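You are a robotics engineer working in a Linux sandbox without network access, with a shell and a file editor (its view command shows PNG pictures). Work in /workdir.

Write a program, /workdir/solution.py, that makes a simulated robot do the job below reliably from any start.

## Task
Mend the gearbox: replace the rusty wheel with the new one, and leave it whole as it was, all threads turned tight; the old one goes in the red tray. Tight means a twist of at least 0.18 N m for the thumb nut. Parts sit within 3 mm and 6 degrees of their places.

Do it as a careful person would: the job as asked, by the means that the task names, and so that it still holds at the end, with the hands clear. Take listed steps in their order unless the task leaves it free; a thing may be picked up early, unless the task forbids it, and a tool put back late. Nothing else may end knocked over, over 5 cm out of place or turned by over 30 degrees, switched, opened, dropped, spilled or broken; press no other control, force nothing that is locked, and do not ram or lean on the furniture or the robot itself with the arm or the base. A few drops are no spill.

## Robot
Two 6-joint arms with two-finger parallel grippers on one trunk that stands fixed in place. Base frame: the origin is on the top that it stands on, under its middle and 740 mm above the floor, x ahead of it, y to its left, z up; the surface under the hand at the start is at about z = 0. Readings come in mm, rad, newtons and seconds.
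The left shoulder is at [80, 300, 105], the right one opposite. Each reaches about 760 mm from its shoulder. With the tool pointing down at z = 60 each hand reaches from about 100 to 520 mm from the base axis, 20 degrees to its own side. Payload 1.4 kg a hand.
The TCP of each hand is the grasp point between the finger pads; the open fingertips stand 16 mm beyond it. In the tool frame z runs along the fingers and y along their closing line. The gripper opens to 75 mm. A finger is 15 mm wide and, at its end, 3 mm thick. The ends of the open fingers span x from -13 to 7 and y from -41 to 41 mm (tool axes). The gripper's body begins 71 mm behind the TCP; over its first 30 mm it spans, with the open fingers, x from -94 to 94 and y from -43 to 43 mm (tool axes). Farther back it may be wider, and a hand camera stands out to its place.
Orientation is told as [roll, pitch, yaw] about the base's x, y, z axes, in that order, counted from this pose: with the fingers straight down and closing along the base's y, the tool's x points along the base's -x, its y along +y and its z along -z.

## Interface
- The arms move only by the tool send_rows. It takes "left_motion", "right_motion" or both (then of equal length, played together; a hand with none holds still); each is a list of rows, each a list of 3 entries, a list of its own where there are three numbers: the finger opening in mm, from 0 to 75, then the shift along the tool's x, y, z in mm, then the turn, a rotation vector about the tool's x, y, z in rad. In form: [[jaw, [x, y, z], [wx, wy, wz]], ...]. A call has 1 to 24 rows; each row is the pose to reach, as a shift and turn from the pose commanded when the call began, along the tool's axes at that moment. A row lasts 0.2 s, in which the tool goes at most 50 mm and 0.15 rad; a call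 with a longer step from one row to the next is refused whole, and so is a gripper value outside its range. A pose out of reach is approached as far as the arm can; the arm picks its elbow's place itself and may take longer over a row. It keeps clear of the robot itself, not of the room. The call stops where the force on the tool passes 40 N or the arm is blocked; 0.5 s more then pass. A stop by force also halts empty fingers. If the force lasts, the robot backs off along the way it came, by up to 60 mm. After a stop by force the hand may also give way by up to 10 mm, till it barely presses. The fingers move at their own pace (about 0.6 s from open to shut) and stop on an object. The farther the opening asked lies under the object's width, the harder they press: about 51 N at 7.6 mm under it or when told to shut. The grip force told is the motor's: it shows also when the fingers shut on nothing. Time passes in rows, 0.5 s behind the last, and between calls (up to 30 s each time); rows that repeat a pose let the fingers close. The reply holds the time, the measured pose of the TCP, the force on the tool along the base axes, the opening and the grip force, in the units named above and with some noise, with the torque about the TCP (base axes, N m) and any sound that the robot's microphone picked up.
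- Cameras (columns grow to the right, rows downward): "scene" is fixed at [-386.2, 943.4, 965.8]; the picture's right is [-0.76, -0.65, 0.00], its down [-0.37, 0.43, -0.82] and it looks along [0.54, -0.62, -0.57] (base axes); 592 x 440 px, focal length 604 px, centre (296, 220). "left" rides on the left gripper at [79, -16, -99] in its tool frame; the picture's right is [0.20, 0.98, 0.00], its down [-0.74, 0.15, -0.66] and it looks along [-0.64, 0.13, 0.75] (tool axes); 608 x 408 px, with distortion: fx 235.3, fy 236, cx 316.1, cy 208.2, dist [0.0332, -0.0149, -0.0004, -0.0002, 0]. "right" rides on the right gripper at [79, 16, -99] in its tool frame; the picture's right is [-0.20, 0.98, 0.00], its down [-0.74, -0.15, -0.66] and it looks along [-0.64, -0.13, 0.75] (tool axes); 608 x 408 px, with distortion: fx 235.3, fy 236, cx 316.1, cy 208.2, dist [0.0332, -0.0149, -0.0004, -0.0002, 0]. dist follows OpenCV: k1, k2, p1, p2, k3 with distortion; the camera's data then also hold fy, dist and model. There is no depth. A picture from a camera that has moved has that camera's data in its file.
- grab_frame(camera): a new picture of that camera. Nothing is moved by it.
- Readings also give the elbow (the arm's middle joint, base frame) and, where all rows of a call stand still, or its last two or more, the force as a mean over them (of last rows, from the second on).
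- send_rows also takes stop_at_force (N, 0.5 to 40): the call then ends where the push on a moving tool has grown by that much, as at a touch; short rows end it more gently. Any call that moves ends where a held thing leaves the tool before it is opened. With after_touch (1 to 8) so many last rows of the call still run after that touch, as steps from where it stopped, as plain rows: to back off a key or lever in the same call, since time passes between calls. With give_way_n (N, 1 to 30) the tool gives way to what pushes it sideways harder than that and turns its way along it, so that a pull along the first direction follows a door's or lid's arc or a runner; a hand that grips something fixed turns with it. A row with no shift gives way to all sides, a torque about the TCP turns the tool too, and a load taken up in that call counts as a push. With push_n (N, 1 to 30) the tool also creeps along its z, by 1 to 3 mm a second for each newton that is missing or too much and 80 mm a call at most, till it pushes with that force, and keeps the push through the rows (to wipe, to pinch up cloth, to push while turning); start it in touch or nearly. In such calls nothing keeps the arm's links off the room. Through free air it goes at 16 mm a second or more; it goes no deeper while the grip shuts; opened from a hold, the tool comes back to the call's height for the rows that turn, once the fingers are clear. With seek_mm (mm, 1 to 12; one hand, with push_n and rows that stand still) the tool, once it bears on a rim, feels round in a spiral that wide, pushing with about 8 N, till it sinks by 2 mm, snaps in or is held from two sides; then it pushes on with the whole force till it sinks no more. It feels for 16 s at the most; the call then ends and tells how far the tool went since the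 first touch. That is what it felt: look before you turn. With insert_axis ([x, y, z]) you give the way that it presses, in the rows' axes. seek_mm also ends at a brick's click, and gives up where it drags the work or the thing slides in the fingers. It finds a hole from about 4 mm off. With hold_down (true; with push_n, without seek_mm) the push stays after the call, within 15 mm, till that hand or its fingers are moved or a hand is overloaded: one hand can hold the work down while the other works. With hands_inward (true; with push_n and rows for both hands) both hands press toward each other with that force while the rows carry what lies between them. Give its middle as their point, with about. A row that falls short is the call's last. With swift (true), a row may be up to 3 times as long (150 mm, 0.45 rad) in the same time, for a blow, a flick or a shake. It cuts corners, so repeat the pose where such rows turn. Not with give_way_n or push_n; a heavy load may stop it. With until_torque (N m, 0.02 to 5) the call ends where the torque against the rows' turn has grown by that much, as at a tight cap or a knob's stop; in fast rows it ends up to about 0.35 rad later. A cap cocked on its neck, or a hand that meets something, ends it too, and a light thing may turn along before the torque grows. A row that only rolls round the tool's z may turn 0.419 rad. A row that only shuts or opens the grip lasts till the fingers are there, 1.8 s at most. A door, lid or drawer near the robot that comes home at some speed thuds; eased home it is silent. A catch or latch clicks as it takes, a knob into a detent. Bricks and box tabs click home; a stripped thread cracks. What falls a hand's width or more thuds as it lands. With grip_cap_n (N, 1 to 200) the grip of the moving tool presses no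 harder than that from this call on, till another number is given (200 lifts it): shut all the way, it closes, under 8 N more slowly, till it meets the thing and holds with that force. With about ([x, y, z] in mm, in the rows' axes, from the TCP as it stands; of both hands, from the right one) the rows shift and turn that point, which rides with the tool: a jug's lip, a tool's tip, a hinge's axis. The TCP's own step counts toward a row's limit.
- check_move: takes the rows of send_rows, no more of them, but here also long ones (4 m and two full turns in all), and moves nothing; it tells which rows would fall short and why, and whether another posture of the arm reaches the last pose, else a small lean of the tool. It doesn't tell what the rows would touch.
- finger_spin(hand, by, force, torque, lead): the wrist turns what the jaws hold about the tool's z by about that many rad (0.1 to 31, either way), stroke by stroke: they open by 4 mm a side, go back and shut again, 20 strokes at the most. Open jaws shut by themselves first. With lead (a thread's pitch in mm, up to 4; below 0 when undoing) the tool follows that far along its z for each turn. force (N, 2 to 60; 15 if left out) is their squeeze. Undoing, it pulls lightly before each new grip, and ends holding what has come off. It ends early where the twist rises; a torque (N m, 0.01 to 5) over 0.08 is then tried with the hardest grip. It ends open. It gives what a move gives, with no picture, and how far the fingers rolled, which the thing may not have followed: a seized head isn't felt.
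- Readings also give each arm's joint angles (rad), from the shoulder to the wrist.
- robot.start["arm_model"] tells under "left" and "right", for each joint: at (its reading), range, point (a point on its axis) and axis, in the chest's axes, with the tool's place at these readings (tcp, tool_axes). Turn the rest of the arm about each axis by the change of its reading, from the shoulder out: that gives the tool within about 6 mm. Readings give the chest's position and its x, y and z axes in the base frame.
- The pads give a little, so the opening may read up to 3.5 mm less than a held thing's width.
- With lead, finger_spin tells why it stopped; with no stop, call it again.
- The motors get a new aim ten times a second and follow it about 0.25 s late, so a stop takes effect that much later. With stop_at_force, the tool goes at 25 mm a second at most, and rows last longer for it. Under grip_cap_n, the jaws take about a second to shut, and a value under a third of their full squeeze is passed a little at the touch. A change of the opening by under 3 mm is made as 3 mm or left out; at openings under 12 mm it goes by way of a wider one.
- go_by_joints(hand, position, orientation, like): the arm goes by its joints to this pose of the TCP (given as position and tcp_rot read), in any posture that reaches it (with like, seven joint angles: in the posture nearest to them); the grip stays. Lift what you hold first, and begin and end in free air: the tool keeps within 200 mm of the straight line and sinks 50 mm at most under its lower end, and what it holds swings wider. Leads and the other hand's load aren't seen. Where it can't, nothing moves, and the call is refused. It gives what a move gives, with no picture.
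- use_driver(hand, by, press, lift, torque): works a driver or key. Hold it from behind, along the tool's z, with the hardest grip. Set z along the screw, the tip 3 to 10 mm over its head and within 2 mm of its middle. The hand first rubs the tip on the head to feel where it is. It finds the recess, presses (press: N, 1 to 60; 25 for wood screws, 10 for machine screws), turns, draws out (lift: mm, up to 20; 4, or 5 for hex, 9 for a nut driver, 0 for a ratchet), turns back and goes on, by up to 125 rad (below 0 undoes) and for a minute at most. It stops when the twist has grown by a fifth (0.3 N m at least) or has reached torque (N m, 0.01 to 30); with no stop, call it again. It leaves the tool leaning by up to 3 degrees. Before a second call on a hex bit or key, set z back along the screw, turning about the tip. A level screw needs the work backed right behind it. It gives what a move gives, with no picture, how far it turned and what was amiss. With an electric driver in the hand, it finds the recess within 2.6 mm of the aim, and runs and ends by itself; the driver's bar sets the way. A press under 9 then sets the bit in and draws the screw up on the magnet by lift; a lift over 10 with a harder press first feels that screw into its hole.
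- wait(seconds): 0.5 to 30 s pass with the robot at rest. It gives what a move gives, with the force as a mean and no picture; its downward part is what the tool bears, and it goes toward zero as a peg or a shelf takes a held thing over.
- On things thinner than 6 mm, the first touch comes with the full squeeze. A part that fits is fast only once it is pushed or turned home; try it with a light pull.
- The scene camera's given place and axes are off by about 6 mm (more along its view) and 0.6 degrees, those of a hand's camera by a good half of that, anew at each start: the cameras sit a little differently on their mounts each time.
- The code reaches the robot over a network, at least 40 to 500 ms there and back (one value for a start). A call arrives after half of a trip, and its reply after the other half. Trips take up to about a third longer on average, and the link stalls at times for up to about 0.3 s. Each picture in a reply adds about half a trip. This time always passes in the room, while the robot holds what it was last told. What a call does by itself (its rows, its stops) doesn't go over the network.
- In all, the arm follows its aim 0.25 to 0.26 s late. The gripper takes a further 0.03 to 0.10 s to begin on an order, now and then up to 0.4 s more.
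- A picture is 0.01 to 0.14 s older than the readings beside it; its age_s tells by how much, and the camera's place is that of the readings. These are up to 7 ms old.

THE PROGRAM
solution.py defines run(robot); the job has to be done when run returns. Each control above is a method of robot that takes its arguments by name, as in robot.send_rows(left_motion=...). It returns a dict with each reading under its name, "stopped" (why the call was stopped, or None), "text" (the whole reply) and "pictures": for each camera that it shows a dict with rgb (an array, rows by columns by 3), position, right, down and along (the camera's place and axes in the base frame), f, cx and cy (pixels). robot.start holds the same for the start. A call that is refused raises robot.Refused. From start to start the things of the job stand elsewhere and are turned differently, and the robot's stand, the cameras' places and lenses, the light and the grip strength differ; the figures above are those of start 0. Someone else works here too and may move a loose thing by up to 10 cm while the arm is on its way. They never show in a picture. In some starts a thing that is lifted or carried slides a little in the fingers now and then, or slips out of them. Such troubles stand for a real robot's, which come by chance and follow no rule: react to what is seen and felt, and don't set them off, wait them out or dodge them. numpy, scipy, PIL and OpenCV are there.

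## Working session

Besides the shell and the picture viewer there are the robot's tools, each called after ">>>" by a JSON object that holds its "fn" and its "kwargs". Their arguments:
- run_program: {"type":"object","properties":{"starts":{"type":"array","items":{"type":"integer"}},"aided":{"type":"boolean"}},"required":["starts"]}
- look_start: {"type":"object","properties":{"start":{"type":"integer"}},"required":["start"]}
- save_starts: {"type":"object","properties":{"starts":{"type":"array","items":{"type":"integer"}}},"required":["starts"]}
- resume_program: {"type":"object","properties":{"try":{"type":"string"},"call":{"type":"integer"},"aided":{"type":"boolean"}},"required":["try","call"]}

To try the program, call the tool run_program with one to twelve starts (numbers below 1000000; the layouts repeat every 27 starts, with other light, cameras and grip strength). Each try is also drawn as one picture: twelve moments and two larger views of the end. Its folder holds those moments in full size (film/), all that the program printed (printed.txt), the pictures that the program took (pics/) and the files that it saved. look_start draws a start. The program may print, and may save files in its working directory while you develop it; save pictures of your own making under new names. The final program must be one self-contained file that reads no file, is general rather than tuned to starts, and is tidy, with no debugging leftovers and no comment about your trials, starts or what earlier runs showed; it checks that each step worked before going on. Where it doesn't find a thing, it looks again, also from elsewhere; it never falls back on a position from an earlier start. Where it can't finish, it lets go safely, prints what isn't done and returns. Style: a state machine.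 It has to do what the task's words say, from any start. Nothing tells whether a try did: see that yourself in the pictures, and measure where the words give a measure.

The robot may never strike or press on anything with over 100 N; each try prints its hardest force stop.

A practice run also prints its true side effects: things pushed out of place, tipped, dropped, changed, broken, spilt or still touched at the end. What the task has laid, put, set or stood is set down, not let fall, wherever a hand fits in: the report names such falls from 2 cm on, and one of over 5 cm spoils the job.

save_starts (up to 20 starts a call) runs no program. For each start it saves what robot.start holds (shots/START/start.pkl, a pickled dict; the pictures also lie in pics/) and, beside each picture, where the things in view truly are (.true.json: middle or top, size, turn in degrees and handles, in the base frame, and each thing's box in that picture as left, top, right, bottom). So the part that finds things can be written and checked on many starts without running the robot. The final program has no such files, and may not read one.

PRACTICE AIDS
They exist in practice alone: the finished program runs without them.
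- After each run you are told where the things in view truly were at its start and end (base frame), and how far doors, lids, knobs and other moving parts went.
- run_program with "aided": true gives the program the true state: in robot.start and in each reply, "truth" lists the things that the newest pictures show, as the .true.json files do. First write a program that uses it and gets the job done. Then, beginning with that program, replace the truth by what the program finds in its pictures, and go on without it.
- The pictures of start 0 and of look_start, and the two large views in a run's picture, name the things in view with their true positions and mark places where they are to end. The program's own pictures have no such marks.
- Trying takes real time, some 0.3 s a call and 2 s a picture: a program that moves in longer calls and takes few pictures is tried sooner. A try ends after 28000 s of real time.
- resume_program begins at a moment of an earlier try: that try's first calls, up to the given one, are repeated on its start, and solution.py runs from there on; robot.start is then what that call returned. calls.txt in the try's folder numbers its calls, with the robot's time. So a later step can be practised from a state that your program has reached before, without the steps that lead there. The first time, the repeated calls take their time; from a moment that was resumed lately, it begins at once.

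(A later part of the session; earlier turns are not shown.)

View /workdir/runs/027_start109/film.png

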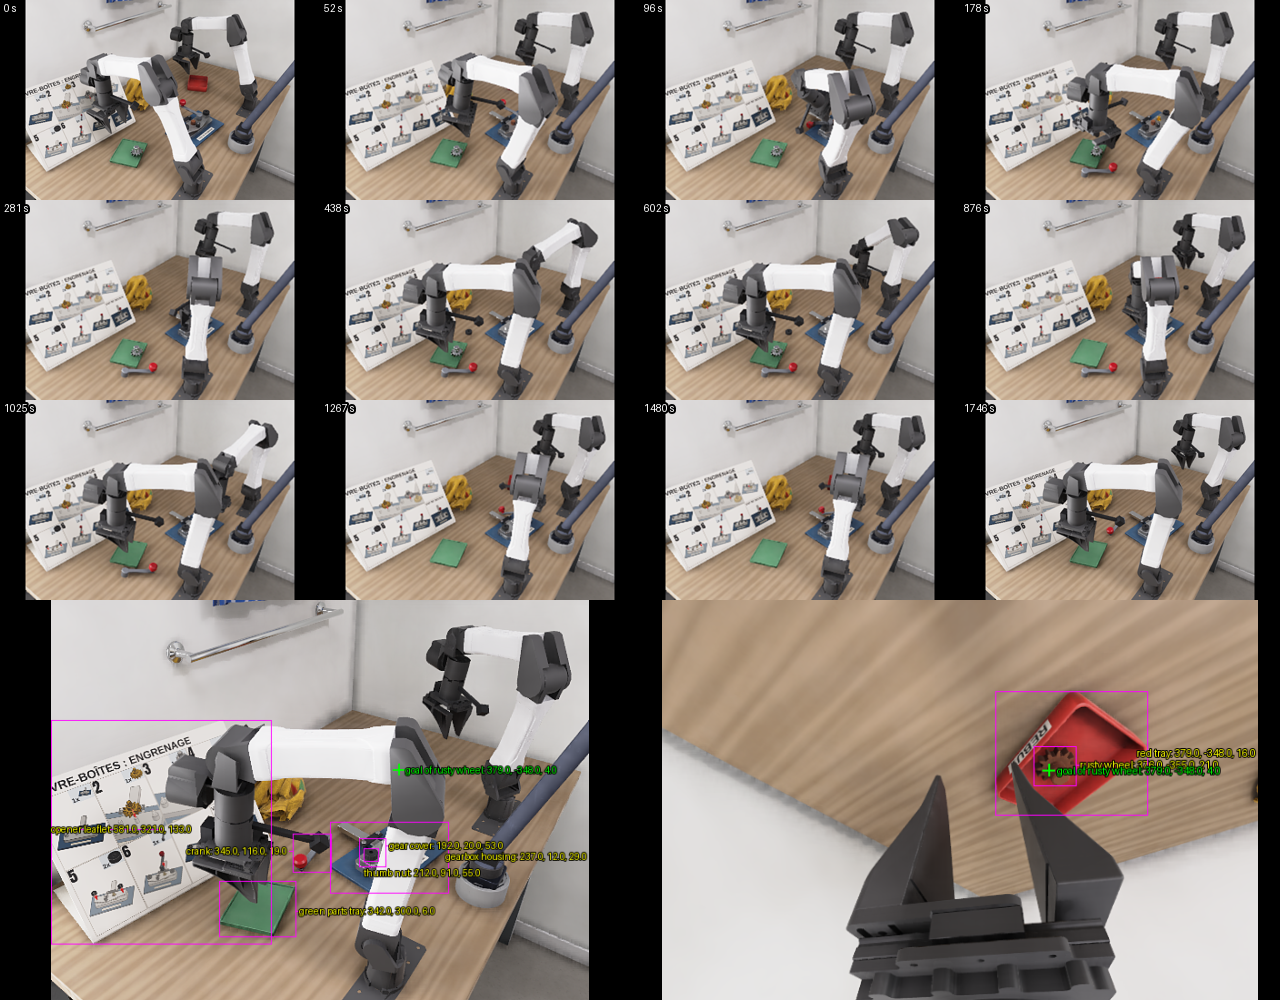

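```bash
cd /workdir && cat src/70_moves.py
```

```text
# ---------------------------------------------------------------- moving about and handling parts

CRUISE, MARGIN = 52.0, 13.0   # on its way, all of a hand stays this high, and this far from known things
LEANS = (0.0, 0.19, -0.19, 0.38, 0.55)


def in_the_open(tool):
    """Is this a place to choose for a hand: off the trunk, the wall on the right and what stands at the back?"""
    return 120 < tool[0, 3] < 390 and -405 < tool[1, 3] < 470 and norm(tool[:2, 3]) > 170


def cost_of(option):
    return option[0]


class Handler(Cell):
    """Looks for parts, picks them up and sets them down."""

    def __init__(self, robot):
        super().__init__(robot)
        self.used_spots = [np.zeros(3)]

    def lift_clear(self, pose, body):
        pose = raised(pose, max(0.0, CRUISE - apply(pose, body)[:, 2].min()))
        while self.clearance(apply(pose, body)) < MARGIN and pose[2, 3] < 170:
            pose = raised(pose, 5)
        return pose

    def travel(self, hand, goal, jaw=None):
        """Brings a hand to a pose, after the other hand has made way."""
        for other in self.hands:
            if other is not hand and other.pose()[1, 3] * other.mirror[1, 1] < 270:
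                self.retire(other)
        self.hop(hand, goal, jaw)

    def hop(self, hand, goal, jaw=None):
        """Straight up, across and straight down."""
        hand.anchor()
        body = hand_points(max(hand.opening, jaw or 0))
        if hand.load:
            body = np.vstack([body, apply(hand.load.held, hand.load.shape.skin)])
        way = [self.lift_clear(pose, body) for pose in hand.way(hand.pose(), goal)]
        heights = np.array([pose[2, 3] for pose in way])
        heights = np.minimum(np.maximum.accumulate(heights), np.maximum.accumulate(heights[::-1])[::-1])
        way = [hand.leaned(raised(pose, z - pose[2, 3])) for pose, z in zip(way, heights)]
        aims = [hand.aim_for(pose) for pose in (way[0], *way, way[-1], hand.leaned(goal))]
        if not hand.glide(*aims, jaw=jaw):
            hand.shunned.append(goal)
            raise Trouble(f"the {hand.side} hand was stopped on its way")

    def retire(self, hand):
        side = hand.mirror[1, 1]
        goal = pointing((255, 385 * side, 150), 0.4 * side, 0.1)
        if norm(gap(hand.pose(), goal)[:3]) > 25:
            self.hop(hand, goal)

    def viewpoint(self, hand, target, roll):
        """A pose from which the target shows ahead of the fingers; None if the hand has none."""
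        options = lattice([-0.35, -0.15, 0.0, 0.15, 0.35, 0.55, 0.7], [0.15, 0.3, 0.45, 0.6, 0.7])
        for lean, above in options[np.argsort(abs(options - [0.15, 0.3]) @ [1, 1.6])]:
            tool = pointing((0, 0, 150), hand.chain.bearing(target) + roll, lean)
            camera = tool @ hand.camera
            ray = camera[:3, :3] @ [0, -above, 1]
            tool = shifted(tool, target - camera[:3, 3] - ray * (target[2] - camera[2, 3]) / ray[2])
            if in_the_open(tool) and hand.reaches(tool):
                return tool
        return None

    def nearest_hand(self, point):
        return min(self.hands, key=lambda hand: norm(point[:2] - hand.chain.foot))

    def view(self, hand, target, roll=0.0):
        """Brings a hand to where it sees the target. False if there is no such place."""
        tool = self.viewpoint(hand, target, roll)
        if tool is not None:
            self.travel(hand, tool, None if hand.load else OPEN)
        return tool is not None

    def overlook(self, hand, outward, radius=205):
        """Brings a hand to where it has a wide view of the table, in a direction turned outward from straight ahead."""
        bearing = outward * hand.mirror[1, 1]
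        place = apply(flat(*hand.chain.foot, 0, bearing), (radius, 0, 155))
        self.travel(hand, pointing(place, bearing), None if hand.load else OPEN)

    def locate_box(self, hand):
        for roll in () if self.box is None else (0, 0.5):
            if self.view(hand, apply(self.box, (0, 0, 20)), roll) and self.sight_box(hand):
                return
        for outward, radius in ((-0.95, 205), (-0.65, 250), (-1.1, 290), (-0.8, 330), (-0.35, 205)):
            self.overlook(hand, outward, radius)
            if self.sight_box(hand):
                return
        raise Trouble(f"the {hand.side} hand doesn't find the gearbox")

    def see_box(self, hand):
        """A picture with the gearbox in it, from where the hand is."""
        picture = self.sight_box(hand) or self.sight_box(hand)
        if picture is None:
            self.locate_box(hand)
            raise Trouble("the gearbox was not where it had been")
        return picture

    def glimpse(self, part, place, roll):
        """Looks at a place. Where the part shows, that is noted as a place to look again."""
        hand = self.nearest_hand(place)
        seen = self.view(hand, place * [1, 1, 0], roll) and self.spot(part, self.look(hand))
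        part.lose(part.lying)
        return seen

    def locate(self, part):
        """Looks for a lost part, round where it was and then all over the table, till two views of it agree."""
        if not part.lost:
            return
        last = part.lying
        near = apply(self.box if last is None else last, part.shape.middle) * [1, 1, 0]
        places = lattice([170, 290, 410], np.arange(-450, 451, 150.0), [0])
        places = np.vstack([near, places[np.argsort(norm(places - near))]])
        if (self.find_fallen if part.fallen else self.find_standing)(part, places):
            return part.place(lying=part.lying)
        part.lose(last)
        part.fallen = part is not self.tray and not part.fallen
        raise Trouble(f"the {part.name} is nowhere to be seen")

    def find_standing(self, part, places):
        for count, roll in ((1, 0.0), (1, 0.8), (7, 0.0), (4, -0.8), (99, 0.4)):
            for place in places[:count]:
                if not self.glimpse(part, place, roll):
                    continue
                for turn in (0.5, -0.5):
                    first = part.lying
                    if self.glimpse(part, first[:3, 3], roll + turn) and norm(gap(first, part.lying)[:3]) < 22:
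                        return True
        return False

    def views_round(self, place, turn):
        """Up to three pictures of a place, from different sides."""
        pictures = []
        for hand in sorted(self.hands, key=lambda hand: norm(place[:2] - hand.chain.foot)):
            if hand.pose()[2, 3] < 140:
                hand.move(hand.leaned(raised(hand.pose(), 145 - hand.pose()[2, 3])))
            for roll in turn + np.array([0.8, 0.0, -0.8, -1.4, 1.4]):
                if len(pictures) < 3 and self.view(hand, place * [1, 1, 0] + 20 * UP, roll):
                    pictures.append(self.look_about(hand))
        return pictures

    def find_fallen(self, part, places):
        for place in places:
            before = None
            for turn in (0.0, 0.4, -0.4):
                pictures = self.views_round(place, turn)
                if len(pictures) < 2:
                    continue
                pose, share = Rummage(pictures, part.shape, part.hues, self.things(part), place, self.table).best()
                if share < 0.3:
                    break
                middle = apply(pose, part.shape.middle)
                again = before is not None and norm(gap(before, pose)[:3]) < 8
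                if again or (share > 0.45 and norm((middle - place)[:2]) < 70):
                    part.lying = pose
                    return True
                place, before = middle, pose
        return False

    # -------- picking up

    def awkwardness(self, hand, tool):
        """The arm's strain, and at the gearbox how far the camera is from its best side."""
        at_box = norm(tool[:2, 3] - self.box[:2, 3]) < 90
        return hand.strain(tool) + at_box * 0.25 * wrap(heading_of(tool) - yaw_of(self.box) - np.pi / 2) ** 2

    def can_work(self, hand, part, tool):
        """Can the hand hold the part at this pose, open its fingers there and rise?"""
        fingers = np.vstack([hand_points(part.width), hand_points(part.jaw)])
        reached = hand.reaches(tool) and hand.reaches(raised(tool, 24))
        return reached and self.clearance(apply(tool, fingers), part) > 0.5

    def grips(self, part, hands, leans=LEANS):
        """Cost, hand and tool pose in the part's frame of the ways to take a part, the easiest first."""
        pose = self.pose_of(part)
        grips = [(hand, part.grip(heading, lean), abs(lean))
                 for hand in hands for heading in part.headings for lean in leans]
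        return sorted(((self.awkwardness(hand, pose @ grip) + 2 * lean, hand, grip) for hand, grip, lean in grips
                       if hand.radius(pose @ grip) < 560), key=cost_of)

    def choose_grip(self, part, goals, leans=LEANS):
        """The easiest hand and grip that serve for one of the goals too; else for none."""
        pose, best = self.pose_of(part), (np.inf, None, None)
        for cost, hand, grip in self.grips(part, self.hands, leans):
            if cost < best[0] and self.can_work(hand, part, pose @ grip):
                cost += self.best_goal(hand, part, grip, goals)[0] if goals else 0
                best = min(best, (cost, hand, grip), key=cost_of)
        if best[1] is None:
            raise Trouble(f"no hand can take the {part.name}")
        return best[1:]

    def rescue_grip(self, part):
        """The hand and grip that can stand a fallen part most nearly upright; in a nook, the fingertips."""
        fingers, options = np.vstack([hand_points(part.width + 5), hand_points(part.jaw)]), []
        for piece, heading, lean in product(range(len(part.pinches)), ALL_ROUND, np.arange(-45, 45) * 0.07):
            deep = part.lying @ part.grip(heading, lean, piece)
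            for rise in (0, 3.5, 7, 10) if deep[2, 2] < -0.55 else ():
                tool = raised(deep, rise)
                points, grip = apply(tool, fingers), inverse(part.lying) @ tool
                if points[:, 2].min() > 0 and (room := self.clearance(points)) > 0.5:
                    stance = part.stance(grip)
                    cost = 8 * part.askew(stance) + apply(stance, part.shape.middle)[2] / 5 + 3 * abs(lean)
                    cost += 3 * abs(tool[2, 1]) + piece + 1.5 * max(0, 4.5 - room) + (rise / 5) ** 2
                    options += [(cost + hand.strain(tool), hand, grip) for hand in self.hands]
                    break
        for _, hand, grip in sorted(options, key=cost_of):
            tool, start = part.lying @ grip, part.lying @ grip @ flat(0, 0, -45)
            if self.can_work(hand, part, tool) and hand.reaches(start):
                return hand, grip
        part.lose(part.lying)
        raise Trouble(f"no hand can take the {part.name} as it lies")

    def best_goal(self, hand, part, grip, goals):
        """Cost and pose of the easiest goal for a part in this grip; None in place of it if none can be reached."""
        options = sorted(((self.awkwardness(hand, goal @ grip), goal) for goal in goals
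                          if hand.radius(goal @ grip) < 560), key=cost_of)
        return next((option for option in options[:4] if self.can_work(hand, part, option[1] @ grip)), (8.0, None))

    def close_in(self, hand, part, grip):
        """Brings the open fingers round a part, with a look at each stage. False if it has moved or is in the way."""
        def tool(back=0):
            return self.pose_of(part) @ grip @ flat(0, 0, -back)

        for back in (45, 22, 0, 0):
            before = tool()
            if back == 45:
                self.travel(hand, tool(back), part.jaw)
            elif norm(gap(hand.pose(), tool(back))[:3]) > 3:
                hand.move(tool(back), pace=12)
            if back < 45:
                hand.settle(tool(back), *((1.5, 3.0, 0.03) if back else ()))
            if part.mounted is not None:
                self.see_box(hand)
            elif not self.follow(part, hand):
                part.lose(part.lying)
                return False
            change, miss = gap(before, tool()), norm(gap(hand.pose(), tool())[:3])
            if norm(change[:2]) > 6 + back / 4 or abs(change[5]) > 0.3 or (back == 0 and miss > 9):
                return False
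            if back == 0 and miss < 1.3:
                return True
        return hand.settle(tool(), 1.5, 2.0, 0.04)

    def reach_for(self, part, goals=None, leans=LEANS):
        for _ in range(5):
            self.locate(part)
            hand, grip = self.rescue_grip(part) if part.fallen else self.choose_grip(part, goals, leans)
            if self.close_in(hand, part, grip):
                return hand
            if part.fallen:
                hand.shunned.append(part.lying @ grip)
                part.lose(part.lying)
                hand.move(hand.leaned(hand.pose() @ flat(0, 0, -25)), pace=12)
        raise Trouble(f"the fingers don't get round the {part.name}")

    def squeeze(self, hand, part):
        hand.grip(0)
        if not -4.2 < hand.opening - part.width < (4.5 if part.fallen else 2.8):
            if part.mounted is None:
                part.lose(part.lying)
            raise Trouble(f"the fingers have missed the {part.name}")

    def take(self, hand, part):
        """From now on the part goes with the hand, whose pads have centred it."""
        held = inverse(hand.pose()) @ self.pose_of(part)
        pinch, axis = min(apply(held, part.pinches), key=norm), held[:3, 2]
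        held = turned(held, np.cross(axis, unit(axis * [1, 0, 1])), pinch)
        part.place(hand=hand, held=shifted(held, [0, -pinch[1], 0]))

    def draw_up(self, part, height):
        """Lifts a held part till its underside is at a height, easing it where it sticks."""
        hand, stuck = part.hand, 0
        while (left := height - self.pose_of(part)[2, 3]) > 1:
            hand.shift(UP * min(left + 2, 20 - hand.lead()), pace=4)
            if hand.lead() > 14:
                stuck += 1
                hand.wiggle(1.5 * stuck, 0.01 * stuck)
            if stuck > 3 or hand.stopped:
                return False
        return True

    def pick(self, part, goals=None):
        hand, mounted = self.reach_for(part, goals), part.mounted
        self.squeeze(hand, part)
        self.take(hand, part)
        self.fit_held(part, hand.look(), doubt=2.5)
        if mounted is None:
            self.draw_up(part, self.pose_of(part)[2, 3] + (25 if part.fallen else 12))
        elif not self.draw_up(part, part.entry + 6):
            hand.shift(UP * -hand.lead())
            part.place(mounted=mounted)
            raise Trouble(f"the {part.name} doesn't come up")

    def fetch(self, part, goals):
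        """Gets the part into a hand that can put it at one of the goals, by way of the table if need be."""
        for _ in range(3):
            if not part.hand:
                self.pick(part, goals())
            goal = self.best_goal(part.hand, part, inverse(part.held), goals())[1]
            if goal is not None:
                return goal
            self.park(part, self.nearest_hand(goals()[0][:3, 3]))
        raise Trouble(f"no hand gets the {part.name} to its place")

    # -------- setting down

    def footprint(self, part, grip):
        """Points of the part's frame that need bare table under them, to set it down in this grip."""
        stance, fingers = part.stance(grip), apply(grip, hand_points(part.jaw))
        points = np.vstack([part.shape.skin, fingers[apply(stance, fingers)[:, 2] < 35]])
        return points[np.unique((apply(stance, points)[:, :2] / 10).round(), axis=0, return_index=True)[1]]

    def parking_spot(self, part, hand, grip, taker):
        """Cost and pose on bare table, within easy reach of the part's hand and of the hand that is to take it next."""
        outline, spots = self.footprint(part, grip), self.table.points[::3, ::3].reshape(-1, 3)
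        spots = spots[(spots[:, 0] > 90) & (spots[:, 0] < 360) & (self.table.room(spots) > 25)]
        for foot in (hand.chain.foot, taker.chain.foot):
            spots = spots[abs(norm(spots[:, :2] - foot) - 315) < 135]
        costs = norm(spots - self.box[:3, 3]) / 500 + 2.0 * (norm(spots[:, None] - self.used_spots).min(1) < 50)
        options, rest = [], part.stance(grip)
        on_edge = part.askew(rest) > 0.7   # it will be taken from the far side next, so the wrist leans sideways
        for yaw in ALL_ROUND:
            stance = flat(0, 0, 0, yaw) @ rest
            rooms = self.table.room(spots[:, None] + apply(stance, outline)).min(1, initial=99)
            for spot, cost, room in zip(spots, costs, rooms):
                pose = shifted(stance, spot)
                tool = pose @ grip
                if room > 14 and abs(hand.roll(tool)) < 1.6 and hand.radius(tool) > 205 and in_the_open(tool):
                    cost += hand.strain(tool) + max(0, taker.radius(pose) - 350) / 40 + max(0, 50 - room) / 20
                    options.append((cost + 4 * on_edge * abs(np.cos(hand.roll(tool))), pose))
        for cost, pose in sorted(options, key=cost_of)[:600]:
            if self.clearance(apply(pose, outline)) > 18 and self.can_work(hand, part, pose @ grip):
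                return cost, pose
        return np.inf, None

    def berth(self, part):
        """The best pose on the table for a part that is yet to be taken, and the patch that it needs there."""
        options = [(np.inf, [], [])]
        for hand in self.hands:
            for effort, _, grip in self.grips(part, [hand]):
                if hand.reaches(self.pose_of(part) @ grip):
                    cost, pose = self.parking_spot(part, hand, grip, hand)
                    if pose is not None:
                        options.append((effort + cost, [pose], [apply(pose, self.footprint(part, grip))]))
                    break
        return min(options, key=cost_of)[1:]

    def park(self, part, taker=None):
        hand = part.hand
        for attempt in range(8):
            pose = self.parking_spot(part, hand, inverse(part.held), taker or hand)[1]
            if pose is None:
                if attempt == 4:
                    self.table.reserve([])
                self.overlook(hand, (0.3, -0.3, -0.8, -1.1)[attempt % 4], 205 if attempt < 4 else 280)
                self.look(hand)
                continue
            self.used_spots.append(pose[:3, 3])
            self.travel(hand, raised(pose, CRUISE) @ inverse(part.held))
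            self.look(hand)
            free = self.table.room(apply(pose, self.footprint(part, inverse(part.held)))).min() > 6
            if free and self.set_down(part, pose):
                return
        raise Trouble(f"there is no room for the {part.name}")

    def touch_down(self, hand, steps):
        """Lowers a hand by steps till it bears on something. False if it never does."""
        for step in steps:
            before = hand.pose()[2, 3]
            hand.shift(-UP * step, pace=3)
            if before - hand.pose()[2, 3] < 1.2 and hand.lead() < -4:
                return True
        return False

    def set_down(self, part, pose):
        """Lowers a part from above a pose till it stands, and lets go. False if something is in the way."""
        hand = part.hand
        if not hand.move(raised(pose, 7) @ inverse(part.held), pace=12):
            return False
        hand.settle(raised(pose, 7) @ inverse(part.held), 2.0, 4.0, 0.02, 2)
        if not self.touch_down(hand, (7, 4, 4, 4, 4)):
            raise Trouble(f"the {part.name} finds nothing to stand on")
        if self.pose_of(part)[2, 3] - pose[2, 3] > 7:
            return False
        lying = self.pose_of(part)
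        self.let_go(part, lying=raised(lying, pose[2, 3] - lying[2, 3]))
        if part.fallen or not self.spot(part, self.look(hand)):
            part.lose(part.lying)
        return True

    def let_go(self, part, **place):
        hand = part.hand
        hand.shift(UP * max(0.0, -2.5 - hand.lead()), rest=0)
        part.place(**place)
        hand.grip(part.jaw)
        hand.shift(UP * 30, pace=12)
```

```bash
cd /workdir && cat src/30_parts.py; ls runs/027_start109 runs/027_start109/pics | head -30; ls runs/027_start109/pics | wc -l; cat dev/mk.sh; cat dev/dbg.py
```

```text
# ---------------------------------------------------------------- the gearbox and its parts

STUDS, AXLE, SHAFT, KNOB = (-74.0, 74.0), -21.25, 21.25, (-21.3, -25.9)
TOOTH = np.pi / 6
THREAD = 1.25


def housing_shape():
    s = Shape()
    s.prism(rect(-119.5, 119.5, -74.4, 74.4), 0, 10.6, foot=0.5, step=4)
    s.mark(rect(-55.3, 55.3, -65.3, -46.9), 10.6, step=4)
    s.prism(rounded(rect(-89.8, 89.8, -33.8, 33.8), 13), 10.6, 27.2, foot=0.3, step=4)
    s.prism(rect(-12.7, 12.7, 33.8, 149.8), 18, 23.3, foot=0, step=4)
    s.prism(rect(-33.1, 33.1, 49.1, 66.8), 23.3, 27.6, foot=0)
    for x in (-25.1, 25.1):
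        s.prism(circle(5.6, (x, 58), 12), 27.6, 31.1, foot=0)
    for x in STUDS:
        s.prism(circle(9.25, (x, 0), 16), 27.2, 41.6, foot=0.3, top=0.5, sides=0.5)
        s.loft([(circle(r, (x, 0), 12), z) for r, z in ((4, 41.6), (4, 57), (3.05, 58))], (0, 0, 1))
    return s.prism(circle(3.8, (AXLE, 0), 12), 27.2, 43, foot=0, top=0.5, sides=0.5)


def toothed_shape():
    s = Shape().block(circle(17.2, n=12, phase=TOOTH / 2), 0, 11.1)
    flank = np.array([(17.2, -2.8), (21.3, -2.1), (23.7, -0.8), (23.7, 0.8), (21.3, 2.1), (17.2, 2.8)])
    teeth = [flank @ rot_z(k * TOOTH)[:2, :2].T for k in range(12)]
    s.mark(np.vstack(teeth), 11.1, step=2.5).mark(np.vstack(teeth), 0, step=2.5, face=-UP)
    return s.mark(circle(4.2, n=12), 0, face=-UP).guard(circle(23.7), 0, 11.1)


def wheel_shape():
    return toothed_shape().loft([(circle(r, n=16), z) for r, z in ((10.4, 11.1), (10.2, 32), (8.8, 34))], (0, 0.5, 0.5))


def brass_shape():
    s = toothed_shape().prism(circle(10.8, n=16), 11.1, 19.4, foot=0, top=0.5, sides=0.5)
    return s.prism(circle(5, n=12), 19.4, 35.5, foot=0, top=0.5, sides=0.5)


def cover_shape():
    s = Shape()
    outline = [(-90.1, -15.3), (-35.3, -38.2), (-7.3, -38.2), (90.1, -16.5), (90.1, 21.7), (-90.1, 21.7)]
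    s.prism(rounded(outline, 7.3, 3), 0, 4.1, foot=0.5, step=4)
    for x, radius in ((STUDS[0], 4.45), (STUDS[1], 4.45), (AXLE, 11.1), (SHAFT, 11.1)):
        s.mark(circle(radius, (x, 0), 16), 4.1)
    s.prism(circle(8.8, KNOB, 16), 4.1, 19.5)
    return s.prism(circle(4.3, KNOB, 12), 19.5, 22, foot=0)


def nut_shape():
    s = Shape().prism(circle(8, n=12), 0, 5.6, top=0.5, sides=0.5).prism(circle(14.6), 5.6, 17)
    return s.mark(circle(4.2, n=12), 17).mark(circle(4.2, n=12), 0, face=-UP)


def crank_shape():
    s = Shape().loft([(circle(r), z) for r, z in ((13.05, 0), (13.05, 24), (11.1, 26.2))], (1, 0.7, 0.5))
    s.prism(rect(-7.1, 7.1, 11, 103), 17, 23.2, step=4, sides=0)
    knob = ((7, 29), (14.65, 36.7), (14.65, 48.5), (10.65, 52.7))
    return s.loft([(circle(r, (0, 97.2), 16), z) for r, z in knob], (0, 0.5, 0.5, 1))


def tray_shape():
    s = Shape().mark(rounded(rect(-67.2, 67.2, -52.5, 52.5), 10), 31.5, step=6)
    for x0, x1, y0, y1 in ((-67, 67, -52, -48), (-67, 67, 48, 52), (-67, -63, -52, 52), (63, 67, -52, 52)):
        s.block(rect(x0, x1, y0, y1), 0, 31)
    return s.block(rect(-64, 64, -49, 49), 0, 4)


def pole_shape():
    return Shape().block(circle(55, n=12), 0, 90).block(circle(30, n=12), 90, 400)


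runs/027_start109:
calls.txt
film
film.png
pics
printed.txt
solution.py

runs/027_start109/pics:
000_left.json
000_left.png
000_right.json
000_right.png
000_scene.json
000_scene.png
001_right.json
001_right.png
005_right.json
005_right.png
007_right.json
007_right.png
010_right.json
010_right.png
012_right.json
012_right.png
015_right.json
015_right.png
016_left.json
016_left.png
020_left.json
416
#!/bin/sh
cd /workdir; cat src/[1-9]*.py dev/dbg.py $1 > solution.py; python3 -m py_compile solution.py


# ======== development hooks (not part of the final program)
import pickle, os, re, time, functools, traceback, sys
np.set_printoptions(precision=2,suppress=True,linewidth=220)
def brief(r):
    t=' | '.join(l for l in r['text'].split('\n') if not any(l.startswith(k) for k in('left_','right_','chest','time','left joints allow','right joints allow','taken')))
    return t[:400]
class DBG: fresh=False; n=0; link=None; job=None; depth=0; log=[]; save=True
import builtins
def say(*a): builtins.print(f'[{DBG.n} {DBG.link.last["time"] if DBG.link else 0:.0f}s]'+' '*DBG.depth,*a,file=open('log.txt','a'))
def print(*a):
    e=sys.exc_info()[1]
    if e is not None and not isinstance(e,Trouble): a=a+(traceback.format_exc(),)
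    say('PRINT',*a); builtins.print(f'[{DBG.n}]',*a)
_call=Link.call
def call(self,name,**a):
    r=_call(self,name,**a); DBG.n+=1; DBG.link=self
    b=brief(r)
    if b: say(f'!! {name}: {b}')
    return r
Link.call=call
_play=Hand.play
def play(self,aims,jaw=None,**k):
    a0=self.aim
    try: return _play(self,aims,jaw,**k)
    finally:
        pickle.dump(dict(n=DBG.n,side=self.side,a0=a0,aim=self.aim,known=not self.stopped,rows=len(aims),read=self.read_pose(),q=self.read_joints(),F=self.reading('force'),M=self.reading('moment'),jaw=self.opening,load=self.load and self.load.name,pose=self.pose(),t=self.link.last['time'],where=[f.name for f in traceback.extract_stack()[-6:-1]]),open('plays.pkl','ab'))
Hand.play=play
def snapshot():
    j=DBG.job
    return dict(box=j.box,parts=[dict(name=p.name,mounted=p.mounted,lying=p.lying,lost=p.lost,hand=p.hand and p.hand.side,held=p.held) for p in j.parts],bare=np.packbits(j.table.bare),state=j.state,spread=j.spread)
_look=Hand.look
def look(self):
    p=_look(self); L=self.link.last; p.n=DBG.n
    if DBG.save: pickle.dump(dict(data={k:v for k,v in L['pictures'][self.side].items()},side=self.side,tool=self.pose(),C=self.camera,opening=self.opening,q=self.read_joints(),truth=L.get('truth'),time=L['time'],extra=snapshot(),where=[f.name for f in traceback.extract_stack()[:-1] if f.name not in('w','look')][-5:]),open(f'look_{DBG.n:04d}.pkl','wb'))
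    return p
Hand.look=look
def hs(h):
    T=h.pose(); return f'{h.side[0]} p={T[:3,3].round(1)} hd={heading_of(T):.2f} tilt={tilt_of(T):.2f} lead={(h.aim[:3,3]-h.read_pose()[:3,3]).round(1)} F={h.reading("force")} Mz={h.reading("moment")[2]} jaw={h.opening}'
def nm(x):
    if isinstance(x,Part): return x.name
    if isinstance(x,Hand): return x.side
    if isinstance(x,np.ndarray) and x.shape==(4,4): return f'<{x[0,3]:.1f},{x[1,3]:.1f},{x[2,3]:.1f} y{np.degrees(yaw_of(x if x[2,2]>0 else x[:3,:3]@DOWN)):.1f} t{np.degrees(tilt_of(x)):.1f}{"" if x[2,2]>0 else "v"}>'
    if isinstance(x,(float,np.floating)): return f'{x:.2f}'
    if isinstance(x,tuple): return '('+', '.join(map(nm,x))+')'
    if isinstance(x,(bool,np.bool_,int,Enum)) or x is None: return str(x)
    if isinstance(x,np.ndarray) and x.size<7: return str(x)
    return '.'
def trace(cls,name,before=True,after=None):
    f=getattr(cls,name)
    def w(self,*a,**k):
        if isinstance(self,Cell): DBG.job=self
        if before: say(f'> {name}',*map(nm,a))
        DBG.depth+=before
        try: r=f(self,*a,**k)
        finally: DBG.depth-=before
        if after: say(f'< {name}',*([] if before else map(nm,a)),'=',nm(r),after(self,*a))
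        return r
    setattr(cls,name,w)
no=lambda *a:''
for n in 'survey crank_off nuts_off cover_off old_wheel_out new_wheel_in cover_on nuts_on crank_on inspect withdraw retrieve pick park insert unscrew screw_down'.split(): trace(Job,n)
trace(Job,'travel',False,lambda s,h,*a:hs(h))
trace(Job,'tug',False,lambda s,h,*a:hs(h))
trace(Job,'berth',False,no)
for n in 'choose_grip rescue_grip parking_spot fit_mounted sits brass_turn'.split(): trace(Job,n,False,no)
trace(Job,'find_box',False,no)
trace(Job,'fit_held',False,lambda s,p,*a:f'grip at {apply(p.held,p.pinches[0])} axis {p.held[:2,2]} yaw {np.degrees(yaw_of(DOWN@p.held[:3,:3])):.1f}')
trace(Job,'spot',False,lambda s,p,*a:nm(p.lying))
trace(Job,'follow',False,lambda s,p,*a:nm(p.lying))
trace(Job,'is_settled',False,lambda s,p,*a:nm(s.pose_of(p))+f' askew {p.askew(s.pose_of(p)):.2f}')
trace(Rummage,'best',False,no)
for n in 'close_in squeeze tighten regrip'.split(): trace(Job,n,False,lambda s,h,*a:hs(h))
for n in 'draw_up line_up sink snap_home'.split(): trace(Job,n,False,lambda s,p,*a:hs(p.hand)+f' under={s.pose_of(p)[2,3]:.1f}')
trace(Job,'set_down',False,no)
trace(Hand,'wiggle',False,lambda h,*a:hs(h))
trace(Hand,'twirl',False,lambda h,*a:hs(h))
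trace(Hand,'find_camera',False,no)
PLAIN=(np.ndarray,float,int,bool,str,type(None),np.floating,np.bool_)
def plain(o): return {k:v for k,v in o.__dict__.items() if isinstance(v,PLAIN)}
def save_state(j,step):
    pickle.dump(dict(step=step,n=DBG.n,start=DBG.start,job=plain(j),table=plain(j.table),hands=[plain(h) for h in j.hands],parts=[({k:getattr(p,k) for k in KEEP if hasattr(p,k)},p.hand and p.hand.side) for p in j.parts],used=j.used_spots,tight=[n in j.tight for n in j.nuts]),open(f'state_{DBG.n:04d}.pkl','wb'))
KEEP='mounted lying lost held fallen'.split()
def hook(name):
    f=getattr(Job,name)
    def w(self):
        save_state(self,name.upper()); return f(self)
    setattr(Job,name,w)
for st in list(Step)[:-1]: hook(st.name.lower())
RESUME=None
def run(robot):
    if RESUME:
        S=pickle.load(open(RESUME,'rb')); now=dict(robot.start)
        class Shim:
            start={**S['start'],**now}; Refused=robot.Refused
            def __getattr__(self,k): return getattr(robot,k)
        Shim.start['arm_model']=S['start']['arm_model']
        j=Job(Shim()); DBG.n=S['n']; DBG.start=S['start']; j.__dict__.update(S['job']); j.table.__dict__.update(S['table'])
        for h,d in zip(j.hands,S['hands']): h.__dict__.update(d)
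        for p,(d,side) in zip(j.parts,S['parts']):
            p.__dict__.update(d); p.hand=next((h for h in j.hands if h.side==side),None)
            if p.hand: p.hand.load=p
        j.used_spots=S['used']; j.tight={n for n,t in zip(j.nuts,S['tight']) if t}; step=Step[S['step']]
    else:
        DBG.start={k:v for k,v in robot.start.items() if k!='pictures'}; j=Job(robot); step=Step.SURVEY
    DBG.job=j; DBG.link=j.link
    try: j.work(step)
    except Exception: print(traceback.format_exc())
    print('END',j.link.last['time'])
```

```bash
cd /workdir && cat dev/ov.py; ls runs/027_start109/pics/*.png | sed 's/.*\///' | tr '\n' ' '; echo; awk 'NR<4' runs/027_start109/calls.txt; grep -n "" runs/027_start109/calls.txt | sed -n '590,640p' | cut -c1-160
```

```text
# overlay: out dir scale ncols numbers
exec(open('/workdir/dev/lab.py').read())
SH={'crank':crank_shape(),'thumb nut':nut_shape(),'cover':cover_shape(),'rusty wheel':wheel_shape(),'new wheel':wheel_shape(),'brass wheel':brass_shape(),'red tray':tray_shape()}; HS=housing_shape()
def items(p):
    E=p.D['extra']; out=[]
    if E['box'] is not None: out.append((HS,E['box'],(0,255,0)))
    for q in E['parts']:
        if q['hand']==p.D['side']: out.append((SH[q['name']],p.tool@q['held'],(0,255,255)))
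        elif q['mounted'] is not None and E['box'] is not None: out.append((SH[q['name']],E['box']@q['mounted'],(0,255,0)))
        elif q['lying'] is not None: out.append((SH[q['name']],q['lying'],(0,0,255) if q['lost'] else (255,255,0)))
    return out
def overlay(p,sc,box=(0,0,608,300),rad=12):
    I=items(p); L=[]
    for i,(s,T,c) in enumerate(I):
        r=p.visible(s,T,[(a,b) for k,(a,b,_) in enumerate(I) if k!=i]); L.append((p.project(apply(T,r[:,:3])),c))
    return draw(p,L,sc,np.array(box),rad=rad,gam=0.85,label=f"{p.n}{p.D['side'][0]} {p.D['where'][-2]}")
if __name__=='__main__' and len(sys.argv)>3:
    sel=[tuple(map(int,a.split('-'))) if '-' in a else int(a) for a in sys.argv[4:]]
    tile([overlay(p,float(sys.argv[2]),rad=0 if float(sys.argv[2])<1 else 10) for p in looks(sys.argv[1],*sel)],int(sys.argv[3]))
000_left.png 000_right.png 000_scene.png 001_right.png 005_right.png 007_right.png 010_right.png 012_right.png 015_right.png 016_left.png 020_left.png 022_left.png 025_left.png 027_left.png 030_left.png 032_right.png 035_right.png 037_left.png 040_left.png 043_left.png 046_left.png 052_left.png 054_left.png 064_left.png 067_left.png 069_left.png 072_left.png 075_left.png 083_left.png 085_left.png 092_left.png 106_left.png 109_left.png 112_left.png 116_left.png 118_left.png 121_left.png 124_left.png 126_left.png 129_left.png 195_left.png 204_left.png 207_right.png 209_right.png 211_right.png 213_right.png 286_right.png 294_right.png 296_right.png 298_right.png 307_right.png 309_right.png 313_right.png 322_right.png 324_right.png 326_right.png 330_right.png 332_right.png 336_right.png 338_right.png 347_right.png 349_left.png 352_left.png 355_left.png 358_left.png 360_left.png 364_left.png 366_left.png 373_left.png 383_left.png 389_left.png 398_left.png 399_left.png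 402_right.png 404_right.png 408_right.png 412_right.png 414_right.png 419_right.png 425_right.png 436_right.png 439_left.png 441_left.png 444_left.png 446_left.png 449_left.png 456_left.png 459_left.png 526_left.png 530_right.png 535_right.png 541_right.png 547_right.png 549_right.png 552_right.png 562_right.png 566_right.png 570_right.png 656_right.png 660_left.png 664_left.png 668_left.png 671_left.png 673_left.png 677_left.png 680_left.png 681_left.png 682_left.png 683_left.png 684_left.png 695_left.png 696_left.png 697_left.png 698_left.png 699_left.png 709_left.png 710_left.png 711_left.png 712_left.png 713_left.png 722_left.png 725_left.png 727_left.png 728_left.png 729_left.png 731_left.png 741_left.png 742_left.png 743_left.png 744_left.png 745_left.png 755_left.png 756_left.png 757_left.png 758_left.png 759_left.png 769_left.png 772_left.png 773_left.png 774_left.png 775_left.png 776_left.png 786_left.png 787_left.png 788_left.png 789_left.png 790_left.png 800_left.png 801_left.png 802_left.png 803_left.png 804_left.png 814_left.png 817_left.png 819_left.png 820_left.png 821_left.png 822_left.png 832_left.png 833_left.png 834_left.png 835_left.png 836_left.png 846_left.png 847_left.png 848_left.png 849_left.png 850_left.png 859_left.png 862_left.png 865_left.png 866_left.png 867_left.png 868_left.png 878_left.png 879_left.png 880_left.png 881_left.png 882_left.png 892_left.png 894_left.png 895_left.png 896_left.png 897_left.png 906_left.png 909_left.png 911_left.png 912_left.png 913_left.png 914_left.png 925_left.png 926_left.png 927_left.png 928_left.png 929_left.png 939_left.png 940_left.png 941_left.png 942_left.png 943_left.png 952_left.png 954_left.png 956_left.png 958_left.png 960_left.png 962_left.png 965_left.png 967_left.png 
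1 0.1 s grab_frame
2 1.2 s go_by_joints
3 5.0 s send_rows
590:590 1204.4 s send_rows
591:591 1205.4 s send_rows
592:592 1206.5 s send_rows
593:593 1207.5 s send_rows
594:594 1211.4 s send_rows
595:595 1212.6 s send_rows
596:596 1215.7 s send_rows
597:597 1216.8 s send_rows
598:598 1217.9 s send_rows
599:599 1219.1 s send_rows
600:600 1220.5 s send_rows
601:601 1220.6 s grab_frame
602:602 1221.7 s go_by_joints
603:603 1226.1 s send_rows
604:604 1229.3 s send_rows
605:605 1229.4 s grab_frame
606:606 1232.2 s send_rows
607:607 1233.0 s send_rows
608:608 1233.9 s send_rows
609:609 1234.0 s grab_frame
610:610 1236.7 s send_rows
611:611 1237.5 s send_rows
612:612 1238.3 s send_rows
613:613 1238.4 s grab_frame
614:614 1240.5 s send_rows
615:615 1241.3 s send_rows
616:616 1241.4 s grab_frame
617:617 1243.9 s send_rows
618:618 1244.0 s grab_frame
619:619 1245.8 s send_rows
620:620 1251.2 s send_rows
621:621 1255.5 s send_rows
622:622 1255.5 s grab_frame
623:623 1256.8 s send_rows
624:624 1257.7 s send_rows
625:625 1257.8 s grab_frame
626:626 1258.2 s grab_frame
627:627 1258.6 s grab_frame
628:628 1259.0 s grab_frame
629:629 1259.4 s grab_frame
630:630 1260.7 s send_rows
631:631 1266.1 s send_rows
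632:632 1267.1 s send_rows
633:633 1272.5 s send_rows
634:634 1273.5 s send_rows
635:635 1279.0 s send_rows
636:636 1280.0 s send_rows
637:637 1281.0 s send_rows
638:638 1281.8 s send_rows
639:639 1281.9 s grab_frame
640:640 1282.2 s grab_frame
```

```bash
cd /workdir && cat > /tmp/t.py <<'E'
import cv2,sys,numpy as np
d=sys.argv[1]; sc=float(sys.argv[2]); nc=int(sys.argv[3]); box=eval(sys.argv[4])
ims=[]
for n in sys.argv[5:]:
    im=cv2.imread(f'{d}/pics/{n}.png')[box[1]:box[3],box[0]:box[2]]
    im=cv2.resize(im,None,fx=sc,fy=sc,interpolation=cv2.INTER_CUBIC); cv2.putText(im,n,(4,16),0,0.5,(0,0,255),1); ims.append(im)
while len(ims)%nc: ims.append(ims[0]*0)
cv2.imwrite('/tmp/g.png',np.vstack([np.hstack(ims[i:i+nc]) for i in range(0,len(ims),nc)]))
E
python3 /tmp/t.py runs/027_start109 1.0 2 "(0,0,608,340)" 037_left 046_left 052_left 671_left 673_left 680_left 684_left 699_left
```

```text
(no output)
```

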